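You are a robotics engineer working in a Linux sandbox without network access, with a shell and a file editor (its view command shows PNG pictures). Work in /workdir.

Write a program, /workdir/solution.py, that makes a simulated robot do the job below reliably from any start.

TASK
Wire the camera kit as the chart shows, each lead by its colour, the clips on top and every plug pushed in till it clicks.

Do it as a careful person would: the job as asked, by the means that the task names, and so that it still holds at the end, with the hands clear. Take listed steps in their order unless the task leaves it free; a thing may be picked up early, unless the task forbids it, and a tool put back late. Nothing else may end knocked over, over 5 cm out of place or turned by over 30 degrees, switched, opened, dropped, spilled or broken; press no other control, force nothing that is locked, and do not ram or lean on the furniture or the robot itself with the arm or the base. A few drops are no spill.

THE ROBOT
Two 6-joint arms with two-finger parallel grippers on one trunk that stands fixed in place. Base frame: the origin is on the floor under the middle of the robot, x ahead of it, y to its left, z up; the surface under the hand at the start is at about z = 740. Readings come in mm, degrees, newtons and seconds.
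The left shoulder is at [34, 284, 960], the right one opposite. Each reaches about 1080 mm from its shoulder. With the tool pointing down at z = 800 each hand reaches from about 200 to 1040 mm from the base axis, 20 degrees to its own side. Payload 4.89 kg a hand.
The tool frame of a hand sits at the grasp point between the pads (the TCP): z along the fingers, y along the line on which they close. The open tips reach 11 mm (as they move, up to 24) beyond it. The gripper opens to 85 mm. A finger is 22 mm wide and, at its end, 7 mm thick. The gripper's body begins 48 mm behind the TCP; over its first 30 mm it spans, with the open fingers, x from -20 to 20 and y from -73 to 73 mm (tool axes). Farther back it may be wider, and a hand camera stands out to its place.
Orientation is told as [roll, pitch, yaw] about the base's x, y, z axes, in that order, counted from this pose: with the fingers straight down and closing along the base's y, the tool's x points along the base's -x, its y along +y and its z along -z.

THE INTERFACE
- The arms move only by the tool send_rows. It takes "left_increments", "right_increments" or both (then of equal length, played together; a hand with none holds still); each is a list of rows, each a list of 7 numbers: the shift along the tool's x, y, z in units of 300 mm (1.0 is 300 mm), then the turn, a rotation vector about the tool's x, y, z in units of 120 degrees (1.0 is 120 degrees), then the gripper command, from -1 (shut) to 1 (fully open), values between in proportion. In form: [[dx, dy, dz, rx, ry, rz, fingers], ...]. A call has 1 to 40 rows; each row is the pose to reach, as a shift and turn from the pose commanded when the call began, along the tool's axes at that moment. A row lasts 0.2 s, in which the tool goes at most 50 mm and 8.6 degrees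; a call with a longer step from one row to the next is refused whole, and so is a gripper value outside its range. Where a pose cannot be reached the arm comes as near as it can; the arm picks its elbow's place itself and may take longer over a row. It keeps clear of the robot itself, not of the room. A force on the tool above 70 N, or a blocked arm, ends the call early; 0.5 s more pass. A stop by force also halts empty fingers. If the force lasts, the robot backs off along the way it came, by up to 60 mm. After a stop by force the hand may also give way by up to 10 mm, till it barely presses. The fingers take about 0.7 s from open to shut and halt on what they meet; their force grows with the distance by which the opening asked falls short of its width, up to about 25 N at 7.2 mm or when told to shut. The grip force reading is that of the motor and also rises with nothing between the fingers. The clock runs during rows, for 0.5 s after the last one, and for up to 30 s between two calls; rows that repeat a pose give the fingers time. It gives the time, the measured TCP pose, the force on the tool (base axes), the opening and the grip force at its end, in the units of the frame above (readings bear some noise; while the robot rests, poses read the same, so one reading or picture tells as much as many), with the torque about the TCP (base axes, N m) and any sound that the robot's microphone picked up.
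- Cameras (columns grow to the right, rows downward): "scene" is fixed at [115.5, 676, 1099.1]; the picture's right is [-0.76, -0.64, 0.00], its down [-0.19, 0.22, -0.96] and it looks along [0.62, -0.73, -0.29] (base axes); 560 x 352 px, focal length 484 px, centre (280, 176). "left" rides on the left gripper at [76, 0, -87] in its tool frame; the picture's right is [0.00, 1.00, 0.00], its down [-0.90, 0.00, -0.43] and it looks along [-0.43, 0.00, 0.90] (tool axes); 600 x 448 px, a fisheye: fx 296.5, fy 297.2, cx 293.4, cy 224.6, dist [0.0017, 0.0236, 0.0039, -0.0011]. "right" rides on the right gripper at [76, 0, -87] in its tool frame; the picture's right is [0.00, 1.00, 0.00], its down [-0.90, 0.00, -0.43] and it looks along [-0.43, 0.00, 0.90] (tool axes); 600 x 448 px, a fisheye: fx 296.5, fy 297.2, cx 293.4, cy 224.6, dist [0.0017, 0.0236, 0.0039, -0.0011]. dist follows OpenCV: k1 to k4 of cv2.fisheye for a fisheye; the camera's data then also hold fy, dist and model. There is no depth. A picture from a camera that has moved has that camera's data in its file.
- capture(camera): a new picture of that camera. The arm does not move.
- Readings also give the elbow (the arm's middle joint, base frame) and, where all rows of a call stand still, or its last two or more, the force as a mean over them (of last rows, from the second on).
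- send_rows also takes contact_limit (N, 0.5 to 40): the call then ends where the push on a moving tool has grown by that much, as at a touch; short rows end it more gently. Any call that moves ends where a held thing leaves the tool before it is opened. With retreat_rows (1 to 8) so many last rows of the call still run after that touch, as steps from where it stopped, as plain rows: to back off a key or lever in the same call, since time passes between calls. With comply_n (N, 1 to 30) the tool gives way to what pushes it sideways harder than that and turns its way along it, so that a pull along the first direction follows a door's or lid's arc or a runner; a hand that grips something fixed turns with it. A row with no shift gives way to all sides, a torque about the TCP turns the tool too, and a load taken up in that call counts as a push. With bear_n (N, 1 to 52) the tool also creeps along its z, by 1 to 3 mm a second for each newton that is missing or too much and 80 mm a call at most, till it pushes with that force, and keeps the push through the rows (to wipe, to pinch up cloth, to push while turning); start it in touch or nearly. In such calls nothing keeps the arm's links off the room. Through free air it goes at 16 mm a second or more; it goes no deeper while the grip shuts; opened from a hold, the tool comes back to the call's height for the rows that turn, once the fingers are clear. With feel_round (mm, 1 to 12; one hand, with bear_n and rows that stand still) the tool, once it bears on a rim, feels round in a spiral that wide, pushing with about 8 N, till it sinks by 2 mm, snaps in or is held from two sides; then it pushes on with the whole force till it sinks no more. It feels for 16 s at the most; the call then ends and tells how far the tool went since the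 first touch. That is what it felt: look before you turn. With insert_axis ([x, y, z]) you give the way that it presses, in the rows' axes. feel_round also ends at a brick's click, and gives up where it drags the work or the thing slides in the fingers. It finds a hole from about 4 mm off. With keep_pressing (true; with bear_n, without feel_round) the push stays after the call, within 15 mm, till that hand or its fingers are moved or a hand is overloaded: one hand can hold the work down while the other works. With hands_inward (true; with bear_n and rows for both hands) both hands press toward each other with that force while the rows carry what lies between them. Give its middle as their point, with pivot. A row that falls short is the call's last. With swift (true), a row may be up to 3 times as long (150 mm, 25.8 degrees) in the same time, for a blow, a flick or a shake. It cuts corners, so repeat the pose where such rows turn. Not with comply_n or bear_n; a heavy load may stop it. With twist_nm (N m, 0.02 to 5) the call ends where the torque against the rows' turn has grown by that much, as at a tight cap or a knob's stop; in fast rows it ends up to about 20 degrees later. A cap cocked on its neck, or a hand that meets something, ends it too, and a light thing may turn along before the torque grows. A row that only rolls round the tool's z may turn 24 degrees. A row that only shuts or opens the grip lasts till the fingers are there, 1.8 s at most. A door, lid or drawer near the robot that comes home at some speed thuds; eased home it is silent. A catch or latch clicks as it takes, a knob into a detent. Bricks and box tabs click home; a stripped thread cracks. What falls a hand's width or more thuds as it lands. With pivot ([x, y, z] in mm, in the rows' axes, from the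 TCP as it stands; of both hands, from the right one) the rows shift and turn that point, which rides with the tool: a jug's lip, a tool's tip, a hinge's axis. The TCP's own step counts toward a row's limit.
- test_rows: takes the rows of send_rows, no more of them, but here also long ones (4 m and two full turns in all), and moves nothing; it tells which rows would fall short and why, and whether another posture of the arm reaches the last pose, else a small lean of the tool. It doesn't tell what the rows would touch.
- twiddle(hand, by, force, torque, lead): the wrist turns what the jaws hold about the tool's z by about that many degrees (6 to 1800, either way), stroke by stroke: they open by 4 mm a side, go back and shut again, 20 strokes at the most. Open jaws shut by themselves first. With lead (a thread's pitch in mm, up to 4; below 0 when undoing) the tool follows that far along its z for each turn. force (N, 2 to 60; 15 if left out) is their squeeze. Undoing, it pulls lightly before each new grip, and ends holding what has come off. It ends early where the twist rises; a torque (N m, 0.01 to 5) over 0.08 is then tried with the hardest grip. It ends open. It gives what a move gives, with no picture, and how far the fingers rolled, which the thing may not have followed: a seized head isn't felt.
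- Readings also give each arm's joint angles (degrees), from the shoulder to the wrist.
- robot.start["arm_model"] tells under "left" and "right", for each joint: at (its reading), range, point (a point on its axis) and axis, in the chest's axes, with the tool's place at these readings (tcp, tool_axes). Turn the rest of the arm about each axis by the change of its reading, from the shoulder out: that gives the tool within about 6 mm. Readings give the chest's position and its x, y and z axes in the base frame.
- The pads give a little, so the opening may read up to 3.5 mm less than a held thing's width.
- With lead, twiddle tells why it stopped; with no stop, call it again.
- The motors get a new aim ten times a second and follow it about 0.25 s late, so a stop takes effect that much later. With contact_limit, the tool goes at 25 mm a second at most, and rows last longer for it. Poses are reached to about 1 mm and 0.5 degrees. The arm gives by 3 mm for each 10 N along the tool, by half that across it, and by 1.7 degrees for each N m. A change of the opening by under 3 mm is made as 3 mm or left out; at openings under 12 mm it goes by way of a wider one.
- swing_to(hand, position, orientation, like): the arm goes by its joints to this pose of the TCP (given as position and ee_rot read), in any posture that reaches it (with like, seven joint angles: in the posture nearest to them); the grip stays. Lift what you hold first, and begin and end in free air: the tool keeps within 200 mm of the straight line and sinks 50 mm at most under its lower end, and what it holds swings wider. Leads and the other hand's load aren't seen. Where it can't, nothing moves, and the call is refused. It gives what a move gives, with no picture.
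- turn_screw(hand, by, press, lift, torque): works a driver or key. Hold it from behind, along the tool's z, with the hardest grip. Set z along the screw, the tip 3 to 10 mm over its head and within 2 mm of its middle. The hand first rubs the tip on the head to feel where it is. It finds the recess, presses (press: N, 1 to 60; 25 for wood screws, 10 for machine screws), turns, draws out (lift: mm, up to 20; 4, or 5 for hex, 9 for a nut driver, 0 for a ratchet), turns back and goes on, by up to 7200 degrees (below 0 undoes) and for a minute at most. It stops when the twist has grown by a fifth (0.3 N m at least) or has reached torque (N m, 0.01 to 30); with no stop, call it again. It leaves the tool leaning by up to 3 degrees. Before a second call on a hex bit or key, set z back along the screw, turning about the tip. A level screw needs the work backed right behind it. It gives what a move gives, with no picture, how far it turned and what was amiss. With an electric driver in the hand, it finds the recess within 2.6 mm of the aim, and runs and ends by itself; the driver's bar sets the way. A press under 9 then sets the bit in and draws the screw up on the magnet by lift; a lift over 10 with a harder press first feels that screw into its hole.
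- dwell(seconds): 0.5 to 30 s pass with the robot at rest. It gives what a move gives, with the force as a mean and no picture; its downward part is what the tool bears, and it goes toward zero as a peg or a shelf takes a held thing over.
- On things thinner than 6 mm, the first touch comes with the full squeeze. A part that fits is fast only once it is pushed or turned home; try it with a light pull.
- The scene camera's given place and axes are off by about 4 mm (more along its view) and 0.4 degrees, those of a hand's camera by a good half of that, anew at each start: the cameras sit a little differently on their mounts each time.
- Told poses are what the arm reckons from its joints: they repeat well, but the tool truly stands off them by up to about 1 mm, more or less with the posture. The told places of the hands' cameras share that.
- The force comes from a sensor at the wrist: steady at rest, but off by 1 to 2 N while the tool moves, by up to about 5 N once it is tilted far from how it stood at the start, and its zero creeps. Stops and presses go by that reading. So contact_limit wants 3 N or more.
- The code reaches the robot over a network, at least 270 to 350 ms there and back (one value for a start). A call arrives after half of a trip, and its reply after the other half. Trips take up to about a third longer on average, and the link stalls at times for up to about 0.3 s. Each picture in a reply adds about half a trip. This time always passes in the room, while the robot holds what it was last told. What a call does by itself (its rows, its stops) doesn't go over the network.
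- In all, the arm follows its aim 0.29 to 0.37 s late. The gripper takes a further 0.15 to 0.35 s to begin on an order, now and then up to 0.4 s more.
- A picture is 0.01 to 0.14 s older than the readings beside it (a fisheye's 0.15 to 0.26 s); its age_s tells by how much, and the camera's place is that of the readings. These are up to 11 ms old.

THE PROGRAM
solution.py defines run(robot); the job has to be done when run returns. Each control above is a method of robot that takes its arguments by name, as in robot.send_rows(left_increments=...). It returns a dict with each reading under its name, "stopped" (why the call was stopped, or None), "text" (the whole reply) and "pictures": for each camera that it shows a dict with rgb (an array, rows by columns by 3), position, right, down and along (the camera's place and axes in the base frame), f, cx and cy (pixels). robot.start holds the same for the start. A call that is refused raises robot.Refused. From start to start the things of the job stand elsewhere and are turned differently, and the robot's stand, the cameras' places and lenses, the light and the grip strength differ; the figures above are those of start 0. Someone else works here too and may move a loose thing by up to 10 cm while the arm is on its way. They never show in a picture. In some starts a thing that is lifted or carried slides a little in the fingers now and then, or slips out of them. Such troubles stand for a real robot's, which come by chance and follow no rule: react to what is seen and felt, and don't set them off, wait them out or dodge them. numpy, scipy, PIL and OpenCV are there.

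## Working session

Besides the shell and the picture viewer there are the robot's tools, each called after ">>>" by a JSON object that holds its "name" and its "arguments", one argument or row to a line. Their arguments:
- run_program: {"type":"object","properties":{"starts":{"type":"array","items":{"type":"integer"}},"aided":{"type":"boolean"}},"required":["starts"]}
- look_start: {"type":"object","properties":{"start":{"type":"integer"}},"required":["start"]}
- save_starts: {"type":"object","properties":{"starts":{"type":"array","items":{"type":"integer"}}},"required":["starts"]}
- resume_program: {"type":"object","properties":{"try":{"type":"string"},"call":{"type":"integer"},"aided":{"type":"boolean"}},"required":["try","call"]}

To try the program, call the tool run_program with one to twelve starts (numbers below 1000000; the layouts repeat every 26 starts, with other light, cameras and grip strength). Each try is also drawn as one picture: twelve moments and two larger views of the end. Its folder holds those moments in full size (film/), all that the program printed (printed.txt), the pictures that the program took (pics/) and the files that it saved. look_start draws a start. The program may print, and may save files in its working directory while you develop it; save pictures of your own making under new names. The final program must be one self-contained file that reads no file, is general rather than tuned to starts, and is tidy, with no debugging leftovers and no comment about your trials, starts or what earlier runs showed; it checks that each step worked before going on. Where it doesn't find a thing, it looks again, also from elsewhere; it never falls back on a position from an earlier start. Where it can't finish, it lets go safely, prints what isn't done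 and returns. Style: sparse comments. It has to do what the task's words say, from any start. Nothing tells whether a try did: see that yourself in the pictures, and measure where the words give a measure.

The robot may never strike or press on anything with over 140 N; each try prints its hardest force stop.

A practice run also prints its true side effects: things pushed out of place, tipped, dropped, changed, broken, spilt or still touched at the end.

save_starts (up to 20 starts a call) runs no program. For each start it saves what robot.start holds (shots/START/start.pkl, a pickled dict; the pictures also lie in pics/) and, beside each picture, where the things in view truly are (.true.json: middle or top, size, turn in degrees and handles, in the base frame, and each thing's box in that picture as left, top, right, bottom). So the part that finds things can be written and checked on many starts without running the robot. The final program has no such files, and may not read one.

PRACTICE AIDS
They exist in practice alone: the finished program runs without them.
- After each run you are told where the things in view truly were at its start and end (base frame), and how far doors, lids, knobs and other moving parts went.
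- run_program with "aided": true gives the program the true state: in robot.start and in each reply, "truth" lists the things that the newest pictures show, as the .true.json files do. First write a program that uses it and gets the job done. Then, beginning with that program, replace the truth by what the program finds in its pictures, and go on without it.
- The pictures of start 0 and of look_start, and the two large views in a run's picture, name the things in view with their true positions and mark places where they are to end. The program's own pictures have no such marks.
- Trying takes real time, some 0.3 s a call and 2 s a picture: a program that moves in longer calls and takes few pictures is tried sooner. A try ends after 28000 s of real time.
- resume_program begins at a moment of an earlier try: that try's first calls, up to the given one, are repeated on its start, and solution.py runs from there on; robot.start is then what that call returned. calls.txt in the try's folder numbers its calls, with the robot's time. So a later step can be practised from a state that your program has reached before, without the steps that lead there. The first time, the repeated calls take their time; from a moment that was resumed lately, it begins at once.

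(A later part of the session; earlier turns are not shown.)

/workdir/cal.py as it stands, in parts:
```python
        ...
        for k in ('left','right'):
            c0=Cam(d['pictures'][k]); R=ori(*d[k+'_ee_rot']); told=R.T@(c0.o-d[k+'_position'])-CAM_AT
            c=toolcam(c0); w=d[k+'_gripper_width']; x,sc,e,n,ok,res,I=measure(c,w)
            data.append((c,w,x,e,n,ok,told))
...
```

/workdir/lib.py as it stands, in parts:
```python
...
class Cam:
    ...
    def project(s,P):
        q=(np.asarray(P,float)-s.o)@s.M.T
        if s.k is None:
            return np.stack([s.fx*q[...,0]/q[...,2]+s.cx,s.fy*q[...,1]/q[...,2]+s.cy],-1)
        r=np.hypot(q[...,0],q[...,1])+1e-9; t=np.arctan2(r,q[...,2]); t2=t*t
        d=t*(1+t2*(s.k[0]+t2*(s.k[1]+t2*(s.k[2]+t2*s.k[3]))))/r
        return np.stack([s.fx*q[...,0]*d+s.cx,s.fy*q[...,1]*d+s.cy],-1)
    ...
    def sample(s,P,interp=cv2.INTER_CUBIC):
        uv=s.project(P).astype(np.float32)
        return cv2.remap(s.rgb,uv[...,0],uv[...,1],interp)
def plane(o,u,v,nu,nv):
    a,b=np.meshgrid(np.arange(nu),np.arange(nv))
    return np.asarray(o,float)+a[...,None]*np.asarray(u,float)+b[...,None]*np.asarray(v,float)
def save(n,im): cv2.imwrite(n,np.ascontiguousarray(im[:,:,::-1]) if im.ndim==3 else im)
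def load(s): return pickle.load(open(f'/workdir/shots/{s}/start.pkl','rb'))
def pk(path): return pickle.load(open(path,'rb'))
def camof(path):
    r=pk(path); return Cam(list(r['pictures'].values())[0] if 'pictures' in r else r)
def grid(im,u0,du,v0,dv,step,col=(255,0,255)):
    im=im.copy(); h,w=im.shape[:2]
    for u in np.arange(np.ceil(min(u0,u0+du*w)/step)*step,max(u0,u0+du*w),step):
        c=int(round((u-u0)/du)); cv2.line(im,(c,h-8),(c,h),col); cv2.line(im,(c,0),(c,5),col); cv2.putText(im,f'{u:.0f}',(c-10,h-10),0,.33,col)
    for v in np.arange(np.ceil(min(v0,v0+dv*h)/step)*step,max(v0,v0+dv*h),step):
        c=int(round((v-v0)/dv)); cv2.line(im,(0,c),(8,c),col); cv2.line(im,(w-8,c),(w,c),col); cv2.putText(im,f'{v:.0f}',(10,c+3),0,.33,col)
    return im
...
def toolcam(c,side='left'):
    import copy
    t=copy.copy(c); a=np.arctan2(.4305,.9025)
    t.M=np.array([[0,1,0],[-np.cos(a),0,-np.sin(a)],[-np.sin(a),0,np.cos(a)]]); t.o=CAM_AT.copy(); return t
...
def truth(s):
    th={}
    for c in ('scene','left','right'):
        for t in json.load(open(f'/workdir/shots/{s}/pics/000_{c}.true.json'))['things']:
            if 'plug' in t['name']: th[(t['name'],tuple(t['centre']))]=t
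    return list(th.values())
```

View /workdir/v/a.png

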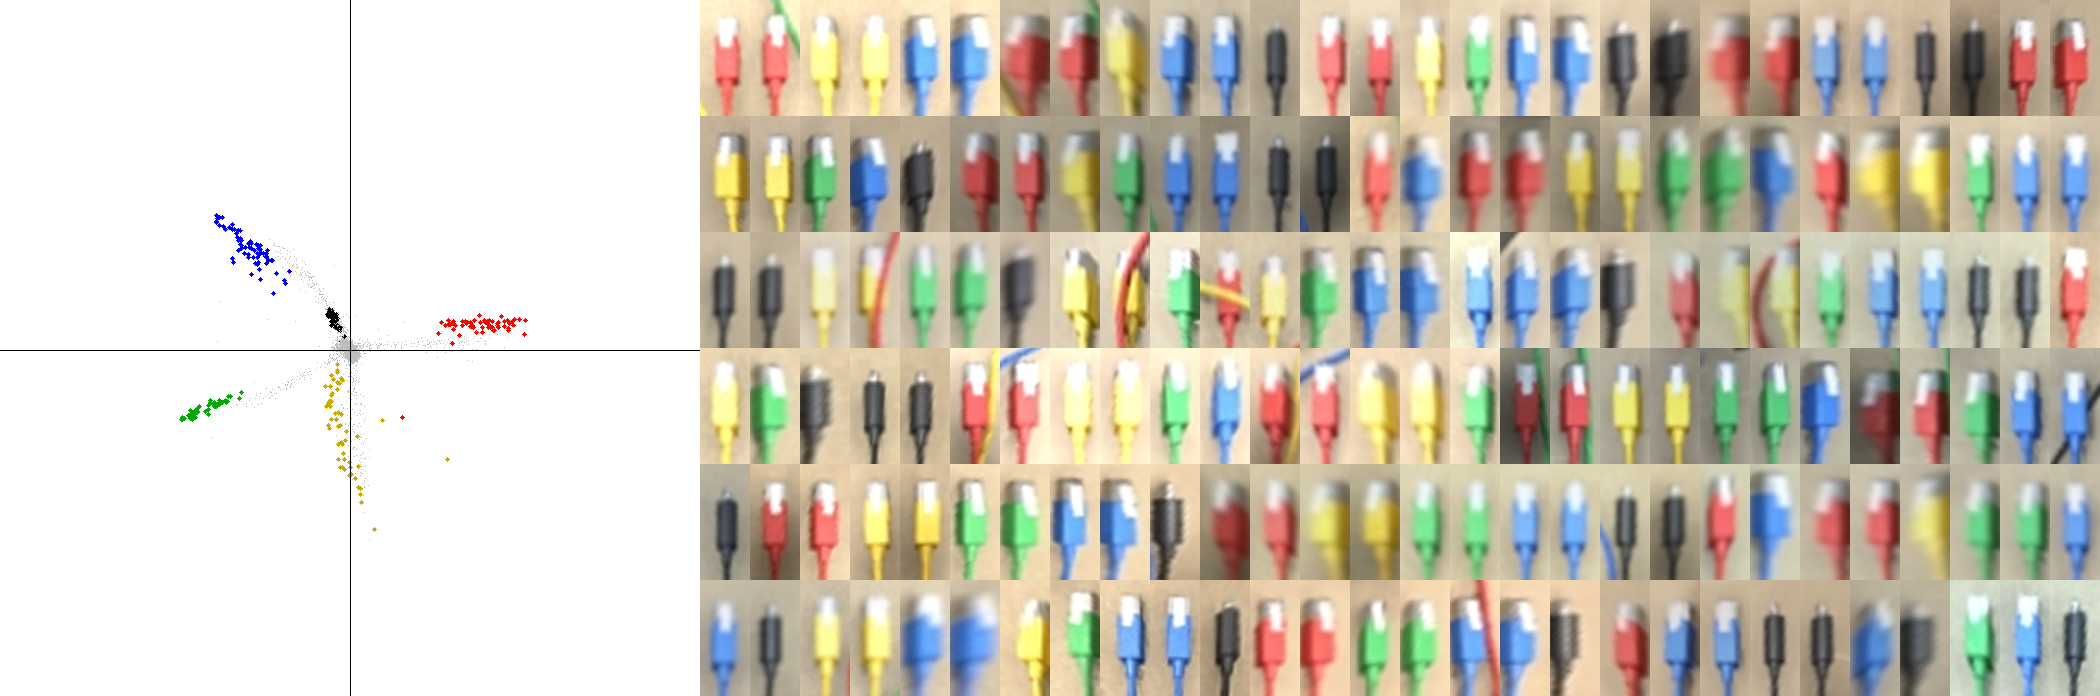

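```bash
cd /workdir; cat > geo.py <<'E'
from cal import *
B0={'left':np.array([.8,-1.45,.4]),'right':np.array([.55,.6,-.07])}
X0={'left':np.array([-.05,.4,-3.93]),'right':np.array([-.55,.85,4.08])}
BIAS=np.array([.44,0,1.])
def fixed(f,k,bias=BIAS):
    c=camof(f); R=c.M.T@toolcam(c).M; c.o=c.o-B0[k]+R@(X0[k]-bias); return c
def socket(c,X,y,z,rnd=False):
    g=np.log(cv2.GaussianBlur(c.rgb.astype(np.float32).mean(2),(0,0),.6)+10)
    if rnd: a=np.linspace(0,2*np.pi,24,endpoint=False); N=np.c_[0*a,np.cos(a),np.sin(a)]; P=3*N
    else:
        P=np.array([[0,t,s*4.4] for s in(1,-1) for t in np.linspace(-5,5,8)]+[[0,s*6.2,t] for s in(1,-1) for t in np.linspace(-3.3,3.3,6)]); N=np.array([[0,0,s] for s in(1,-1) for t in range(8)]+[[0,s,0] for s in (1,-1) for t in range(6)])
    r=np.arange(-6,6,.1); G=np.stack(np.meshgrid([X],y+r,z+r),-1).reshape(-1,1,3)
    at=lambda Q: map_coordinates(g,c.project(Q).transpose(2,0,1)[::-1],order=1)
    sc=np.clip(at(G+P+.5*N)-at(G+P-.5*N),-.5,.5).mean(1); return G[sc.argmax(),0],sc.max()
def tri(rs):
    A=sum(np.eye(3)-np.outer(v,v) for o,v in rs); b=sum((np.eye(3)-np.outer(v,v))@o for o,v in rs); return np.linalg.solve(A,b)
if __name__=='__main__':
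  D='runs/004_start0/'
  for name,y,rnd,views in [('YARD',235,0,'a0 a1 ../005_start0/b4'),('TILL',131,0,'a3'),('1',43,0,'a2 a3'),('2',14,0,'a2 a3'),('3',-15,0,'a2 a3'),('4',-44,0,'a2 a3'),('UP',-75,0,'a6'),('DC',-107,1,'a3 a6'),('REC',-205,0,'a5 a6 a7'),('SUP',-393,1,'a7 a6 a5')]:
    rs=[];o=[]
    for v in views.split():
        c=fixed(D+v+'.pkl','right' if v in('a5','a6','a7') else 'left'); p,s=socket(c,830.5,y,766,rnd); d=p-c.o; rs.append((c.o,d/np.linalg.norm(d))); o.append((v[-2:],p[1:].round(1).tolist(),round(float(s),2)))
    print(name,o,tri(rs).round(1) if len(rs)>1 else '')
  out=[]
  for n,k,y0 in (('a0','left',400),('a3','left',130),('a6','right',-80),('a7','right',-240)):
    c=fixed(D+n+'.pkl',k); s=.3
    im=c.sample(plane([830.5,y0,800],[0,-s,0],[0,0,-s],900,240)); out.append(grid((255*(im/255.)**.6).astype(np.uint8),y0,-s,800,-s,10))
  save('v/a.png',np.vstack([np.hstack(out[i:i+2]) for i in (0,2)]))
E
python3 geo.py
```

```text
YARD [('a0', [234.7, 764.2], 0.4), ('a1', [235.0, 764.6], 0.5), ('b4', [235.3, 764.6], 0.5)] [828.3 235.1 766.6]
TILL [('a3', [131.1, 765.2], 0.47)] 
1 [('a2', [45.5, 764.6], 0.42), ('a3', [45.1, 765.4], 0.46)] [829.   44.8 766. ]
2 [('a2', [16.1, 765.0], 0.44), ('a3', [15.8, 765.6], 0.48)] [829.3  15.8 766.1]
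3 [('a2', [-13.4, 765.0], 0.41), ('a3', [-13.5, 765.5], 0.49)] [829.5 -13.4 765.9]
4 [('a2', [-42.7, 765.0], 0.38), ('a3', [-42.7, 765.4], 0.41)] [829.7 -42.5 765.7]
UP [('a6', [-71.8, 766.4], 0.25)] 
DC [('a3', [-109.5, 765.5], 0.25), ('a6', [-107.1, 766.2], 0.39)] [ 828.8 -108.3  766.5]
REC [('a5', [-205.1, 764.7], 0.21), ('a6', [-205.0, 766.0], 0.48), ('a7', [-203.7, 766.3], 0.2)] [ 828.9 -205.3  766.7]
SUP [('a7', [-392.7, 766.0], 0.5), ('a6', [-393.2, 765.5], 0.35), ('a5', [-393.9, 764.6], 0.2)] [ 829.6 -392.6  766. ]
```

View /workdir/v/a.png

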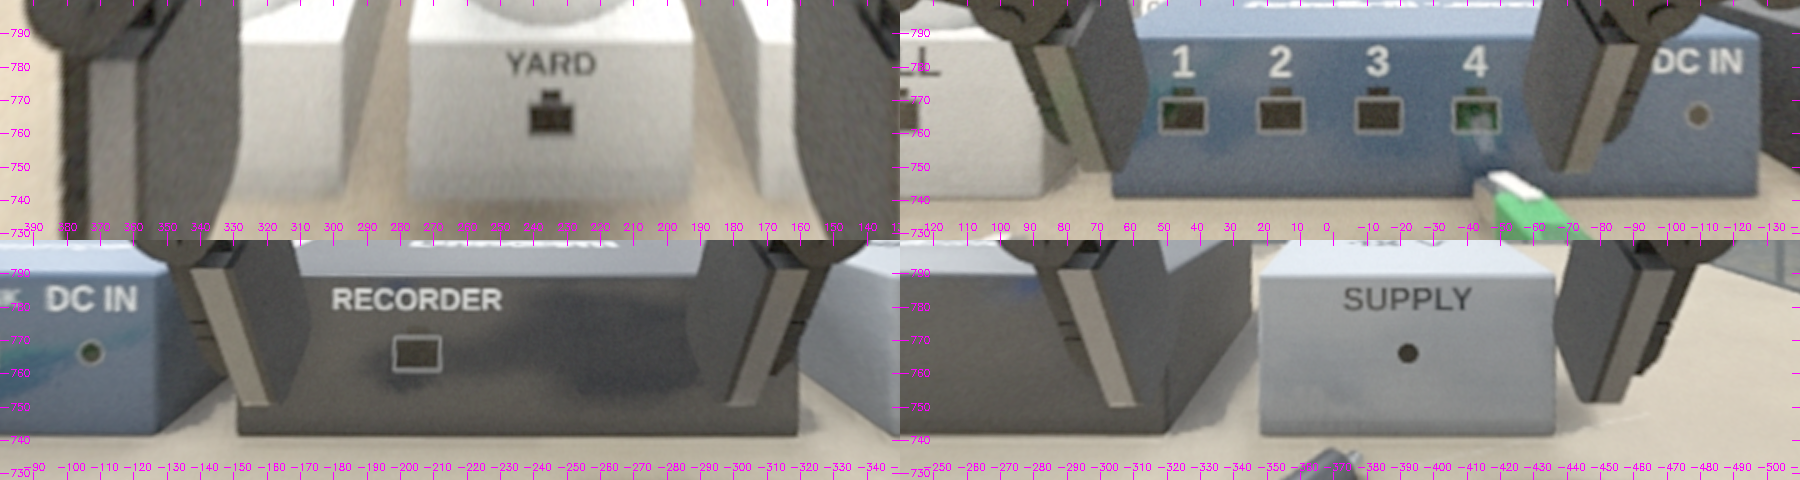

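```bash
cd /workdir; df -h . | tail -1; mkdir -p src; cat > src/a_head.py <<'E'
"""Wires the camera kit: five leads, each from its device to the switch, as on the chart.

Units are mm and degrees. Heights in the part models count from the table.
"""
from dataclasses import dataclass

import cv2
import numpy as np
from scipy.ndimage import map_coordinates
from scipy.optimize import least_squares
from scipy.spatial.transform import Rotation

CHART = {
    "red": ("DOOR", "port 1"),
    "yellow": ("YARD", "port 2"),
    "green": ("TILL", "port 4"),
    "blue": ("UPLINK", "RECORDER"),
    "black": ("DC IN", "SUPPLY"),
}

# The kit's front, counted to the left from the switch's port 1.
SOCKETS = {"DOOR": 294.0, "YARD": 190.0, "TILL": 86.0, "port 1": 0.0, "port 2": -29.0, "port 4": -87.0,
           "UPLINK": -116.3, "DC IN": -152.5, "RECORDER": -250.0, "SUPPLY": -437.5}
# Right end, left end, depth, and the front's lightness and blueness against the table.
CASES = [(252, 336, 84, 0.0, 0.25), (148, 232, 84, 0.0, 0.25), (44, 128, 84, 0.0, 0.25),
         (-172, 20.5, 90, -0.9, 0.9), (-363, -196, 110, -1.2, 0.25), (-481, -393, 110, -0.3, 0.35)]
CASE_HEIGHT = 50.0
DOME_TOP = 100.0
SOCKET_HEIGHT = 26.0

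TABLE = 740.0
TIP = 24.3
NARROW = 22.0
HOVER = 125.0
CAMERA_AT = np.array([76.0, 0.0, -87.0])
CAMERA_AXES = np.array([[0.0, 1.0, 0.0], [-0.9026, 0.0, -0.4305], [-0.4305, 0.0, 0.9026]])
UP = np.array([0.0, 0.0, 1.0])


def orientation(roll=0.0, pitch=0.0, yaw=0.0):
    return Rotation.from_euler("xyz", [roll, pitch, yaw], degrees=True).as_matrix() @ np.diag([-1.0, 1.0, -1.0])


def heading(yaw):
    """Level unit vectors ahead and to the left."""
    c, s = np.cos(np.radians(yaw)), np.sin(np.radians(yaw))
    return np.array([c, s, 0.0]), np.array([-s, c, 0.0])


def wrap(angle, period=360.0):
    return (angle + period / 2) % period - period / 2


def ramp(value, low, high):
    return np.clip((value - low) / (high - low), 0.0, 1.0)


def lattice(*axes):
    return np.stack(np.meshgrid(*axes, indexing="ij"), -1).astype(float)


def pixels(image, uv, order=1):
    return map_coordinates(image, [uv[..., 1], uv[..., 0]], order=order, mode="nearest")


E
cat > src/b_cam.py <<'E'
class Lens:
    """A fisheye camera at a pose."""

    def __init__(self, picture, origin, axes):
        self.picture, self.origin, self.axes = picture, origin, axes

    def project(self, points):
        p = self.picture
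        q = (points - self.origin) @ self.axes.T
        radius = np.hypot(q[..., 0], q[..., 1]) + 1e-9
        angle = np.arctan2(radius, q[..., 2])
        scale = angle * np.polyval([*p["dist"][::-1], 1.0], angle ** 2) / radius
        return np.stack([p["f"] * q[..., 0] * scale + p["cx"], p["fy"] * q[..., 1] * scale + p["cy"]], -1)

    def sample(self, image, points, outside=0.0):
        uv = self.project(points).astype(np.float32)
        return cv2.remap(image, uv[..., 0], uv[..., 1], cv2.INTER_LINEAR, borderValue=outside)

    def outline(self, points):
        return cv2.convexHull(np.clip(self.project(points), -2000, 2000).round().astype(np.int32).reshape(-1, 2))


# Edges of an open pad in the tool frame, y from its face: ends, way to the brighter side, samples.
PAD_EDGES = [((-10.9, 0, -19), (-10.9, 0, 3), (-1, 0, 0), 8), ((-5, 0, 10.8), (6, 0, 10.8), (0, 0, 1), 5),
             ((11, 2.1, -21), (11, 2.1, 6), (0, 1, 0), 8), ((11, 7.4, -21), (11, 7.4, -2), (0, -1, 0), 6),
             ((11, 3.4, -25.6), (11, 6.1, -25.6), (0, 0, 1), 4), ((10.5, 0.5, 9.6), (10.5, 1.3, 9.6), (0, 0, 1), 3)]


def locate_camera(picture, opening):
    """The camera's place in the tool frame from the open pads' edges, and how well they match (0 to 1)."""
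    points, bright, along = [], [], []
    for mirror in ([1, 1, 1], [1, -1, 1]):
        for start, end, way, count in PAD_EDGES:
            points += list((np.linspace(start, end, count) + [0, opening / 2, 0]) * mirror)
            bright += [np.multiply(way, mirror)] * count
            along += [np.subtract(end, start) * mirror] * count
    points = np.array(points)
    lens = Lens(picture, CAMERA_AT, CAMERA_AXES)
    uv = lens.project(points)
    normal = (lens.project(points + 0.01 * np.array(along)) - uv)[:, ::-1] * [-1, 1]
    normal *= np.sign(((lens.project(points + 0.1 * np.array(bright)) - uv) * normal).sum(1))[:, None]
    normal /= np.linalg.norm(normal, axis=1, keepdims=True)

    grey = cv2.GaussianBlur(picture["rgb"].astype(np.float32).mean(2), (0, 0), 0.8)
    light = np.log(grey + 15)
    span = np.arange(-8, 8.1, 0.5)
    shifts = lattice(span, span, span).reshape(-1, 1, 3)
    uv = lens.project(points - shifts)
    score = np.clip(pixels(light, uv + 1.3 * normal) - pixels(light, uv - 1.3 * normal), -0.3, 0.3).mean(1) / 0.3
    shift = shifts[score.argmax(), 0]

    steps = np.arange(-2.5, 2.51, 0.1)
    across = lens.project(points - shift)[:, None] + steps[:, None] * normal[:, None]
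    rise = pixels(grey, across + 0.7 * normal[:, None], 3) - pixels(grey, across - 0.7 * normal[:, None], 3)
    edges = across[np.arange(len(points)), rise.argmax(1)]
    clear = rise.max(1) > 3
    fit = least_squares(lambda s: ((lens.project(points - s) - edges) * normal).sum(1) * clear,
                        shift, loss="soft_l1", f_scale=0.3)
    return CAMERA_AT + fit.x, score.max()


class View(Lens):
    """A hand camera's picture, with maps of how much each pixel looks like each lead."""

    # Direction of each colour from the table's, in log(R/G) and log(B/G), and how far it has to lie.
    HUES = {"red": (12, 0.14, 0.34), "yellow": (-92, 0.06, 0.22), "green": (-158, 0.14, 0.34), "blue": (135, 0.34, 0.56)}
    NARROW_GRIPPER = np.array([(243, 236), (344, 236), (372, 284), (440, 300), (530, 448), (57, 448), (147, 300), (215, 284)])

    def __init__(self, picture, origin, axes):
        super().__init__(picture, origin, axes)
        rgb = picture["rgb"]
        logs = np.log(cv2.GaussianBlur(rgb.astype(np.float32), (0, 0), 0.7) + 8)
        self.light = np.log(cv2.GaussianBlur(rgb.astype(np.float32).mean(2), (0, 0), 0.6) + 10)
        rows, columns = np.indices(rgb.shape[:2])
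        self.free = (np.hypot(columns - picture["cx"], rows - picture["cy"]) < 325).astype(np.float32)
        cv2.fillPoly(self.free, [self.NARROW_GRIPPER], 0.0)
        self.chroma = logs[..., [0, 2]] - logs[..., 1:2]
        self.maps = self.things = None

    def classify(self, hidden):
        """Works out the colour maps; hidden lists point sets whose outlines aren't table."""
        for points in hidden:
            cv2.fillConvexPoly(self.free, self.outline(points), 0.0)
        free = self.free > 0
        if free.sum() < 1000:
            free = np.ones_like(free)
        chroma = self.chroma - np.median(self.chroma[free], axis=0)
        plain = (free & (np.linalg.norm(chroma, axis=2) < 0.09)).astype(np.float32)
        weight = cv2.GaussianBlur(plain, (0, 0), 12) + 1e-3
        chroma -= cv2.GaussianBlur(chroma * plain[..., None], (0, 0), 12) / weight[..., None]
        weight = cv2.GaussianBlur(plain, (0, 0), 7) + 1e-4
        dark = (cv2.GaussianBlur(self.light * plain, (0, 0), 7) + 1e-4 * np.median(self.light[free])) / weight - self.light

        size = np.linalg.norm(chroma, axis=2)
        hue = np.degrees(np.arctan2(chroma[..., 1], chroma[..., 0]))
        self.maps = {name: ramp(size, low, high) * ramp(np.abs(wrap(hue - way)), 40, 25)
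                     for name, (way, low, high) in self.HUES.items()}
        coloured = cv2.dilate(np.max(list(self.maps.values()), 0), np.ones((3, 3)))
        bluish = (chroma[..., 1] - chroma[..., 0]) / np.sqrt(2)
        self.maps["black"] = np.maximum(ramp(dark, 0.05, 0.3) * ramp(bluish, 0.02, 0.1), ramp(dark, 0.7, 1.0)) * (1 - coloured)
        self.maps = {name: (m * self.free).astype(np.float32) for name, m in self.maps.items()}
        self.things = np.max([ramp(size, 0.1, 0.22) * self.free, *self.maps.values()], 0).astype(np.float32)
        self.tint = chroma

    def others(self, colour):
        return np.max([m for name, m in self.maps.items() if name != colour], 0)


E
cat > src/c_kit.py <<'E'
@dataclass
class Kit:
    """The row of devices: the foot of the front under port 1, and the way into the sockets."""
    origin: np.ndarray
    yaw: float

    def place(self, local):
        return self.origin + np.asarray(local, float) @ np.array([*heading(self.yaw), UP])

    def local(self, points):
        return (points - self.origin) @ np.array([*heading(self.yaw), UP]).T

    def socket(self, name):
        return self.place([0.0, SOCKETS[name], SOCKET_HEIGHT])

    def solids(self, plugged):
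        """Boxes (low corner, high corner) in the kit's axes round the cases, domes and seated plugs."""
        boxes = [([0, right, 0], [depth, left, CASE_HEIGHT]) for right, left, depth, _, _ in CASES]
        for right, left, depth, _, _ in CASES[:3]:
            boxes.append(([4, right + 4, CASE_HEIGHT], [depth, left - 4, 66]))
            boxes.append(([11, right + 11, CASE_HEIGHT], [depth, left - 11, DOME_TOP]))
        boxes += [([-42, SOCKETS[name] - 7, SOCKET_HEIGHT - 7], [0, SOCKETS[name] + 7, SOCKET_HEIGHT + 9]) for name in plugged]
        return np.array(boxes, float)

    def hidden(self, plugged):
        """Point sets round what hides the table."""
        sets = []
        for low, high in self.solids(plugged):
            for right in np.arange(low[1] - 2, high[1] + 2, 45):
                sets.append(self.place(lattice([low[0] - 2, high[0] + 2], [right, min(right + 46, high[1] + 2)], [low[2], high[2] + 2])))
        for right in np.arange(-700, 600, 50):
            sets.append(self.place(lattice([90, 200, 400, 1000], [right, right + 52], [0, 60])))
        return sets


def find_kit(views):
    """Matches the row's fronts, first by their colours along the foot, then by their edges."""
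    step = 2.0
    plane = lattice(np.arange(560, 1080, step), np.arange(-900, 900, step), [TABLE])[:, :, 0]
    ahead, left = np.arange(-24, 24, step), np.arange(-500, 356, step)
    pattern = np.zeros((len(ahead), len(left), 2), np.float32)
    for right_end, left_end, _, light, blue in CASES:
        pattern[np.ix_(ahead > 1, (left > right_end) & (left < left_end))] = light, 2 * blue
    pattern -= pattern.mean((0, 1))

    looks = [np.dstack([v.light, 2 * (v.chroma[..., 1] - v.chroma[..., 0])]) for v in views]
    total, weight = 0.0, 1e-9
    for view, look in zip(views, looks):
        seen = view.sample(view.free, plane) > 0.99
        flat = view.sample(look, plane)
        near = (seen / np.linalg.norm(plane - view.origin, axis=2) ** 12 * 1e32)[..., None]
        total, weight = total + near * (flat - np.median(flat[seen], axis=0)), weight + near
    match = cv2.matchTemplate((total / weight).astype(np.float32), pattern, cv2.TM_CCOEFF_NORMED)
    i, j = np.unravel_index(np.nanargmax(match), match.shape)
    if match[i, j] < 0.6:
        return None
    rough = plane[i, j] - [ahead[0], left[0], 0]

    inside, outside = [], []
    for right_end, left_end, _, _, _ in CASES:
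        for y in np.arange(right_end + 5, left_end - 4, 6):
            inside += [(0, y, 4)]
            outside += [(-2, y, 0)]
        for z in (5, 9, 13):
            inside += [(0, right_end + 2, z), (0, left_end - 2, z)]
            outside += [(0, right_end - 2, z), (0, left_end + 2, z)]

    def contrast(kit):
        score = 0.0
        for view, look in zip(views, looks):
            a, b = kit.place([inside]), kit.place([outside])
            near = np.abs(a[..., 1] - view.origin[1]) < 330
            change = np.linalg.norm(view.sample(look, a) - view.sample(look, b), axis=-1)
            score += (np.minimum(change, 1.5) * view.sample(view.free, a) * near).sum()
        return score

    kit = Kit(rough, 0.0)
    for size in (2.0, 0.5):
        span = size * np.arange(-3, 4)
        kit = max((Kit(kit.origin + [x, y, 0], kit.yaw + turn / 5) for x in span for y in span for turn in span[1:-1]), key=contrast)
    return kit


def find_socket(view, kit, name, expected, reach=6.0):
    """Where the socket's dark mouth is, and its contrast (0 to 1); the height is taken as expected."""
    ahead, left = heading(kit.yaw)
    if name in CHART["black"]:
        angles = np.linspace(0, 2 * np.pi, 24, endpoint=False)
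        outward = np.outer(np.cos(angles), left) + np.outer(np.sin(angles), UP)
        rim = 3.0 * outward
    else:
        rim, outward = [], []
        for side in (1, -1):
            rim += [t * left + side * 4.4 * UP for t in np.linspace(-5, 5, 8)]
            rim += [side * 6.2 * left + t * UP for t in np.linspace(-3.3, 3.3, 6)]
            outward += [side * UP] * 8 + [side * left] * 6
    gap = 0.55 * np.array(outward)
    span = np.arange(-reach, reach + 0.1, 0.2)
    spots = expected + lattice(span, span).reshape(-1, 1, 2) @ np.array([ahead, left])
    step = pixels(view.light, view.project(spots + rim + gap)) - pixels(view.light, view.project(spots + rim - gap))
    score = np.clip(step, -0.4, 0.4).mean(1) / 0.4
    return spots[score > 0.97 * score.max(), 0].mean(0) if score.max() > 0 else expected, score.max()


E
cat > src/d_plug.py <<'E'
@dataclass
class Shape:
    """A plug along its axis, from the point that the fingers take."""
    rear: float
    front: float
    tip: float
    half_width: float
    half_height: float
    keyed: bool

    def sections(self):
        """Level slices of the coloured parts: rear, front, half width, height."""
        h = self.half_height
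        if self.keyed:
            body = [(self.rear, self.front, self.half_width, z) for z in np.linspace(0.7, 2 * h - 0.7, 4)]
        else:
            body = [(self.rear, self.front, h * np.cos(a), h + h * np.sin(a)) for a in np.radians([-60, -30, 0, 30, 60])]
        return body + [(self.rear - 5, self.rear + 3, 3.7, h), (self.rear - 10, self.rear, 3.0, h), (self.rear - 22, self.rear, 2.2, h)]


RJ45 = Shape(rear=-10.0, front=16.0, tip=28.5, half_width=7.0, half_height=6.0, keyed=True)
BARREL = Shape(rear=-11.0, front=17.0, tip=26.0, half_width=6.5, half_height=6.5, keyed=False)


def shape_of(colour):
    return BARREL if colour == "black" else RJ45


@dataclass
class Plug:
    colour: str
    at: np.ndarray
    yaw: float
    score: float
    view: View


def silhouette(shape, spot, yaw, points, eye):
    """Signed distance of points on a level plane from the plug's outline as seen from the eye."""
    ahead, left = heading(yaw)
    offset = points - spot
    lean = (spot - eye) / (eye[2] - spot[2])
    along, across = offset @ ahead, offset @ left
    distance = np.inf
    for rear, front, half, height in shape.sections():
        shift = lean * (TABLE + height - spot[2])
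        a = np.abs(along - shift @ ahead - (rear + front) / 2) - (front - rear) / 2 + 1.5
        b = np.abs(across - shift @ left) - half + 1.5
        distance = np.minimum(distance, np.hypot(np.maximum(a, 0), np.maximum(b, 0)) + np.minimum(np.maximum(a, b), 0) - 1.5)
    return distance


def fit_plug(view, colour, spot, known):
    """Fits the plug's outline to the colour map near a spot; known weighs the pixels that tell."""
    shape = shape_of(colour)
    blur = max(0.5, np.linalg.norm(spot - view.origin) / 330)

    def drawn(at, yaw, points):
        return 1 / (1 + np.exp(np.clip(silhouette(shape, at, yaw, points, view.origin) / blur * 2, -30, 30)))

    def patch(at, yaw, size):
        ahead, left = heading(yaw)
        grid = lattice(np.arange(-30 - size, 27 + size), np.arange(-13 - size, 14 + size))
        return grid, at + grid @ np.array([ahead, left])

    best = (-np.inf,)
    for yaw in range(-180, 180, 12):
        _, points = patch(spot, yaw, 12)
        model = drawn(spot, yaw, patch(spot, yaw, 0)[1]).astype(np.float32)
        signed = (2 * view.sample(view.maps[colour], points) - 0.8) * view.sample(known, points)
        match = cv2.matchTemplate(signed, model - 0.25, cv2.TM_CCORR)
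        i, j = np.unravel_index(match.argmax(), match.shape)
        best = max(best, (match[i, j], yaw, tuple(points[i + 30, j + 13])))
    yaw, at = float(best[1]), np.array(best[2])

    for _ in range(2):
        grid, points = patch(at, yaw, 0)
        seen, weight = view.sample(view.maps[colour], points), view.sample(known, points)
        if shape.keyed:
            lean = (at - view.origin) / (view.origin[2] - at[2]) * 7 @ np.array(heading(yaw)).T
            weight = weight * ~((grid[..., 0] - lean[0] > shape.front - 10) & (np.abs(grid[..., 1] - lean[1]) < 3.8))
        fit = least_squares(lambda q: ((drawn(at + [q[0], q[1], 0], yaw + q[2], points) - seen) * weight).ravel(),
                            np.zeros(3), loss="soft_l1", f_scale=0.4, max_nfev=12)
        at, yaw = at + [fit.x[0], fit.x[1], 0], yaw + fit.x[2]
    model = drawn(at, yaw, points)
    shared = (np.minimum(model, seen) * weight).sum()
    missing, extra = (np.maximum(model - seen, 0) * weight).sum(), (np.maximum(seen - model, 0) * weight).sum()
    score = shared / (shared + missing + 0.5 * extra + 0.2 * (model * (1 - weight)).sum() + 1e-6)
    return Plug(colour, at, wrap(yaw), score, view)


def find_plugs(view, colour, kit):
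    """The loose plugs of one colour in a view, best first."""
    height = TABLE + shape_of(colour).half_height
    reach = min(1.5 * (view.origin[2] - TABLE), 520)
    plane = view.origin * [1, 1, 0] + lattice(np.arange(-reach, reach, 1.5), np.arange(-reach, reach, 1.5), [height])[:, :, 0]
    local = kit.local(plane)
    usable = (np.linalg.norm(plane - view.origin, axis=2) < 1.9 * (view.origin[2] - TABLE)) & (local[..., 0] > -520) & (local[..., 0] < 70)
    known = (view.free * (1 - cv2.dilate(view.others(colour), np.ones((3, 3))))).astype(np.float32)
    disk = cv2.getStructuringElement(cv2.MORPH_ELLIPSE, (9, 9)).astype(np.float32)
    disk /= disk.sum()
    mass = cv2.filter2D(view.sample(view.maps[colour], plane) * usable, -1, disk)
    mass /= np.maximum(cv2.filter2D(view.sample(known, plane), -1, disk), 0.6)
    plugs = []
    for _ in range(5):
        i, j = np.unravel_index(mass.argmax(), mass.shape)
        if mass[i, j] < 0.55:
            break
        plug = fit_plug(view, colour, plane[i, j], known)
        cv2.circle(mass, (int(j), int(i)), 10, 0.0, -1)
        if plug.score > 0.5:
            plugs.append(plug)
    kept = []
    for plug in sorted(plugs, key=lambda p: -p.score):
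        if all(np.linalg.norm(plug.at - other.at) > 12 for other in kept):
            kept.append(plug)
    return kept[:2]


E
cat > t1.py <<'E'
import sys,time,pickle,json
exec(''.join(open(f'/workdir/src/{n}.py').read() for n in ('a_head','b_cam','c_kit','d_plug')))
import lib
OPEN=np.array([(165,252),(200,252),(210,300),(178,375),(215,392),(372,392),(409,375),(377,300),(387,252),(422,252),(480,315),(535,315),(600,400),(600,448),(0,448),(0,400),(52,315),(107,315)])
View.NARROW_GRIPPER=OPEN
def views(s):
    d=lib.load(s); vs=[]
    for k in ('left','right'):
        p=d['pictures'][k]; at,sc=locate_camera(p,d[k+'_gripper_width']); R=np.array([p['right'],p['down'],p['along']]).T@CAMERA_AXES
        vs.append(View(p,d[k+'_position']+R@at,np.array([p['right'],p['down'],p['along']]))); vs[-1].cal=(at-CAMERA_AT,sc)
    return vs
if __name__=='__main__':
  cal=[];errs=[]
  for s in range(26):
    t=time.time(); vs=views(s); cal+=[v.cal[0] for v in vs]; t1=time.time(); kit=find_kit(vs); t2=time.time()
    if kit is None: print(s,'no kit'); continue
    tr=lib.truth(s); found=set(); fp=[]
    for v in vs:
        v.classify(kit.hidden([]))
        for c in CHART:
            for p in find_plugs(v,c,kit):
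                cand=[(np.linalg.norm(np.array(q['centre'])-p.at),i) for i,q in enumerate(tr) if q['name'].startswith(c)]; dd,i=min(cand)
                e=wrap(p.yaw-tr[i]['yaw']-90)
                if dd<12 and abs(e)<20:
                    found.add(i); f,l=heading(p.yaw); d=np.array(tr[i]['centre'])-p.at; errs.append((list(CHART).index(c),d@f,d@l,e,p.score))
                else: fp.append((c,p.at[:2].round(),round(p.yaw),round(p.score,2)))
    print(s,kit.origin.round(1),round(kit.yaw,2),'cal',[round(v.cal[1],2) for v in vs],'missed',[(q['name'][:3],q['centre'][:2]) for i,q in enumerate(tr) if i not in found],'false',fp,f'{t1-t:.1f} {t2-t1:.1f} {time.time()-t2:.1f}')
  print(np.mean(cal,0)); errs=np.array(errs)
  for c in range(5): e=errs[errs[:,0]==c]; print(c,e.mean(0).round(2),e.std(0).round(2),np.sort(e[:,4])[:6].round(2))
E
python3 t1.py | sed 's/np.float64//g;s/np.float32//g;s/array//g'
```

```text
/dev/vda        252G  1.6G   80G   2% /
0 no kit
1 [780.5 194.5 740. ] -0.2 cal [(0.96), (0.99)] missed [('yel', [746.0, 479.0])] false [('yellow', ([647., 494.]), -9, (0.51)), ('yellow', ([579., 367.]), 180, (0.68))] 0.6 0.3 4.4
2 [779.5  95.  740. ] 0.2 cal [(0.98), (0.99)] missed [('yel', [714.0, 419.0])] false [('yellow', ([696., 417.]), -2, (0.67)), ('black', ([490., 735.]), 85, (0.8)), ('yellow', ([505., 342.]), 115, (0.55))] 0.8 0.3 4.4
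3 no kit
4 [832.   44.5 740. ] 0.0 cal [(0.98), (0.97)] missed [('bla', [621.0, -330.0])] false [('black', ([595., 716.]), 87, (0.81)), ('red', ([637., 110.]), -169, (0.65)), ('yellow', ([666., 127.]), 11, (0.69)), ('black', ([ 856., -661.]), 137, (0.79)), ('black', ([ 901., -865.]), -154, (0.71))] 0.7 0.3 4.3
5 [880.   -7.5 740. ] -0.5 cal [(0.97), (1.0)] missed [('gre', [782.0, -63.0]), ('bla', [832.0, -491.0])] false [('green', ([732.,  77.]), 4, (0.5)), ('black', ([542., 685.]), 81, (0.77)), ('yellow', ([701., 210.]), -44, (0.69)), ('black', ([ 777., -705.]), -10, (0.69))] 0.8 0.3 4.0
6 [780.5 193.5 740. ] -0.2 cal [(0.99), (0.99)] missed [] false [('green', ([627., 107.]), -31, (0.51)), ('black', ([530., 962.]), -92, (0.77)), ('black', ([531., 992.]), 87, (0.74)), ('yellow', ([568., 439.]), 168, (0.73))] 0.8 0.3 3.9
7 no kit
8 [829.5  43.  740. ] -0.4 cal [(0.97), (0.99)] missed [('red', [776.0, -17.0]), ('bla', [728.0, -363.0])] false [('red', ([602.,  84.]), 60, (0.51)), ('yellow', ([598.,  84.]), 17, (0.61)), ('black', ([510., 698.]), -97, (0.79)), ('red', ([692., 115.]), -177, (0.59)), ('red', ([588.,  72.]), -130, (0.54)), ('yellow', ([513.,  52.]), -2, (0.55)), ('black', ([ 775., -656.]), -162, (0.66))] 0.6 0.3 4.0
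9 no kit
10 [828.  44. 740.] 0.1 cal [(1.0), (1.0)] missed [] false [('black', ([502., 756.]), 83, (0.76)), ('yellow', ([510., 170.]), 167, (0.63))] 0.7 0.3 3.9
11 [879.5  41.  740. ] 0.0 cal [(0.99), (1.0)] missed [('red', [816.0, -5.0]), ('bla', [750.0, -355.0])] false [('black', ([528., 642.]), -99, (0.81)), ('black', ([531., 666.]), 83, (0.79)), ('black', ([ 925., -671.]), 129, (0.75))] 0.9 0.3 4.2
12 [879.  94. 740.] 0.0 cal [(0.97), (0.99)] missed [('gre', [800.0, -22.0]), ('blu', [833.0, -69.0]), ('bla', [800.0, -376.0])] false [('black', ([521., 715.]), 82, (0.81)), ('red', ([728.,  91.]), -164, (0.58)), ('yellow', ([699., 211.]), -176, (0.71)), ('black', ([ 835., -701.]), -87, (0.83))] 0.8 0.3 4.0
13 [829.  92. 740.] 0.1 cal [(0.9), (0.99)] missed [] false [('black', ([590., 742.]), -92, (0.81)), ('green', ([702., 124.]), 171, (0.58))] 0.8 0.3 3.8
14 no kit
15 [831.5 144.5 740. ] -0.6 cal [(0.95), (1.0)] missed [('blu', [798.0, 61.0]), ('bla', [841.0, -361.0])] false [('yellow', ([650., 361.]), 19, (0.74)), ('black', ([ 824., -234.]), -166, (0.83)), ('black', ([ 883., -560.]), -92, (0.79))] 0.6 0.3 3.6
16 [830.  -6. 740.] -0.3 cal [(0.95), (0.98)] missed [('bla', [666.0, -372.0])] false [('black', ([582., 674.]), -92, (0.82)), ('black', ([585., 724.]), -96, (0.82)), ('black', ([ 900., -765.]), -54, (0.78))] 0.8 0.3 3.7
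17 [830.5  96.  740. ] -0.6 cal [(0.99), (0.93)] missed [('bla', [712.0, -382.0])] false [('black', ([608., 710.]), -91, (0.82)), ('red', ([715., 176.]), -14, (0.83)), ('red', ([669.,  55.]), -18, (0.81)), ('black', ([ 854., -608.]), 141, (0.81))] 0.8 0.3 3.9
18 [829.5  -6.  740. ] 0.1 cal [(0.98), (1.0)] missed [] false [('black', ([571., 669.]), 87, (0.8))] 0.8 0.3 4.0
19 no kit
20 no kit
21 no kit
22 [781. 193. 740.] 0.0 cal [(0.96), (0.99)] missed [('bla', [586.0, -91.0]), ('bla', [644.0, -205.0])] false [('black', ([557., 954.]), -95, (0.83)), ('black', ([557., 913.]), -90, (0.82)), ('black', ([ 857., -610.]), -156, (0.75)), ('black', ([ 859., -513.]), -23, (0.72))] 0.6 0.3 4.5
23 [877.   94.5 740. ] -0.1 cal [(0.98), (1.0)] missed [] false [('black', ([604., 813.]), -94, (0.79)), ('red', ([622., -13.]), -175, (0.53)), ('black', ([ 905., -706.]), -149, (0.75))] 0.8 0.3 3.9
24 no kit
25 [829.5  -8.5 740. ] 0.0 cal [(0.94), (1.0)] missed [('bla', [702.0, -271.0])] false [('black', ([583., 745.]), 87, (0.82)), ('black', ([584., 770.]), 88, (0.8)), ('yellow', ([530., 248.]), -29, (0.73)), ('green', ([817., -94.]), 16, (0.76)), ('green', ([651.,   2.]), -174, (0.56)), ('black', ([ 872., -617.]), -32, (0.75))] 0.7 0.3 4.1
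[0.11293265 0.17258704 0.17889549]
0 [0.   7.15 0.69 0.18 0.87] [0.   1.74 1.82 1.98 0.04] [0.62 0.8  0.84 0.85 0.85 0.86]
1 [ 1.    7.81  1.44 -0.84  0.8 ] [0.   1.55 2.22 2.16 0.05] [0.59 0.62 0.7  0.74 0.76 0.78]
2 [2.   7.15 0.4  0.58 0.86] [0.   1.89 1.63 2.74 0.05] [0.53 0.73 0.77 0.8  0.8  0.83]
3 [ 3.    7.31  0.99 -1.27  0.78] [0.   1.67 1.92 1.95 0.07] [0.56 0.57 0.64 0.69 0.69 0.7 ]
4 [ 4.    4.6   0.58 -1.35  0.77] [0.   1.66 1.57 2.71 0.07] [0.6  0.63 0.68 0.69 0.71 0.72]
```

```bash
cd /workdir; cat > dbg.py <<'E'
import sys,time,pickle,json,glob
exec(''.join(open(f'/workdir/src/{n}.py').read() for n in ('a_head','b_cam','c_kit','d_plug')))
import lib
COL=dict(red=(255,0,0),yellow=(255,255,0),green=(0,255,0),blue=(0,100,255),black=(255,0,255))
def paint(v,plugs=()):
    m=np.zeros(v.light.shape+(3,))+v.things[...,None]*70+(1-v.free)[...,None]*40
    for c in COL: m=m*(1-v.maps[c][...,None])+v.maps[c][...,None]*COL[c]
    im=v.picture['rgb'].copy()
    for p in plugs:
        sh=shape_of(p.colour); f,l=heading(p.yaw)
        Q=p.at+np.array([a*f+b*l+UP*sh.half_height*sh.keyed for a,b in ((sh.rear,-7),(sh.front,-7),(sh.tip,0),(sh.front,7),(sh.rear,7))])
        uv=v.project(Q); cv2.polylines(im,[(uv*16).astype(np.int32)],True,(255,0,255),1,cv2.LINE_AA,4)
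    return np.hstack([im[::-1,::-1],m.astype(np.uint8)[::-1,::-1]])
E
python3 - <<'E' | sed 's/np.float64//g;s/np.float32//g;s/array//g'
from t1 import OPEN
from dbg import *
import geo
kit=Kit(np.array([829.5,44.8,740]),0.); tr=lib.truth(0); out=[]; NG=View.NARROW_GRIPPER
for f,k in (('004_start0/a0','left'),('004_start0/a1','left'),('004_start0/a4','left'),('005_start0/b0','left'),('004_start0/a5','right'),('004_start0/a8','right')):
    c=geo.fixed(f'runs/{f}.pkl',k); View.NARROW_GRIPPER=NG if 'b0' in f else OPEN
    v=View(lib.pk(f'runs/{f}.pkl')['pictures'][k],c.o,c.M); v.classify(kit.hidden([])); ps=[p for c in CHART for p in find_plugs(v,c,kit)]
    for p in ps:
        dd,i=min((np.linalg.norm(np.array(q['centre'])-p.at),i) for i,q in enumerate(tr) if q['name'].startswith(p.colour)); ff,l=heading(p.yaw); d=np.array(tr[i]['centre'])-p.at
        print(f[-2:],p.colour,np.round([d@ff,d@l,wrap(p.yaw-tr[i]['yaw']-90),p.score],2),round(np.linalg.norm((p.at-v.origin)[:2])))
    out.append(paint(v,ps))
lib.save('v/a.png',cv2.resize(np.vstack([np.hstack(out[i:i+2]) for i in (0,2,4)]),None,fx=.8,fy=.8,interpolation=cv2.INTER_AREA))
E
```

```text
a0 red [ 5.11  0.69 -0.44  0.91] 41
a0 red [ 5.05  1.1  -1.49  0.88] 174
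a0 yellow [6.08 0.01 0.33 0.83] 64
a0 yellow [ 7.04 -1.51  1.4   0.82] 132
a0 green [ 5.42  0.73 -1.25  0.88] 203
a0 green [ 5.86  0.98 -4.38  0.87] 327
a1 red [ 6.06  0.85 -0.91  0.91] 28
a1 red [4.05 0.62 1.2  0.72] 177
a1 yellow [ 5.63 -0.21 -0.73  0.86] 30
a1 yellow [ 5.9  -0.83  0.38  0.85] 139
a1 green [ 5.18  1.13 -2.84  0.89] 185
a1 green [ -65.32   17.58 -161.3     0.51] 189
a4 red [ 4.26  0.27 -0.9   0.92] 72
a4 red [ 4.65  1.05 -0.81  0.89] 155
a4 yellow [ 6.2  -0.92 -1.3   0.86] 164
a4 yellow [ 5.87  1.19 -2.75  0.84] 111
a4 green [13.76 -1.27 -0.38  0.53] 201
a4 green [ 30.36   9.24 -13.18   0.52] 195
b0 red [4.63 1.66 1.03 0.9 ] 159
b0 yellow [ 5.35  0.91 -0.03  0.87] 150
b0 yellow [14.81 -0.23 -0.09  0.75] 64
b0 black [-8.5517e+02 -4.2138e+02  1.0497e+02  6.7000e-01] 262
a5 green [ 4.7  -1.93  1.32  0.89] 211
a5 green [ 3.74 -2.74  0.91  0.89] 317
a5 blue [ 6.99 -2.12 -1.88  0.9 ] 198
a5 blue [ 6.77  1.63 -2.7   0.57] 73
a5 black [ 3.67  0.49 -2.05  0.73] 239
a5 black [ 3.12  0.04 -0.6   0.6 ] 169
a8 black [ 2.21  0.15 -0.01  0.85] 73
a8 black [ 2.13 -2.41  3.49  0.69] 148
```

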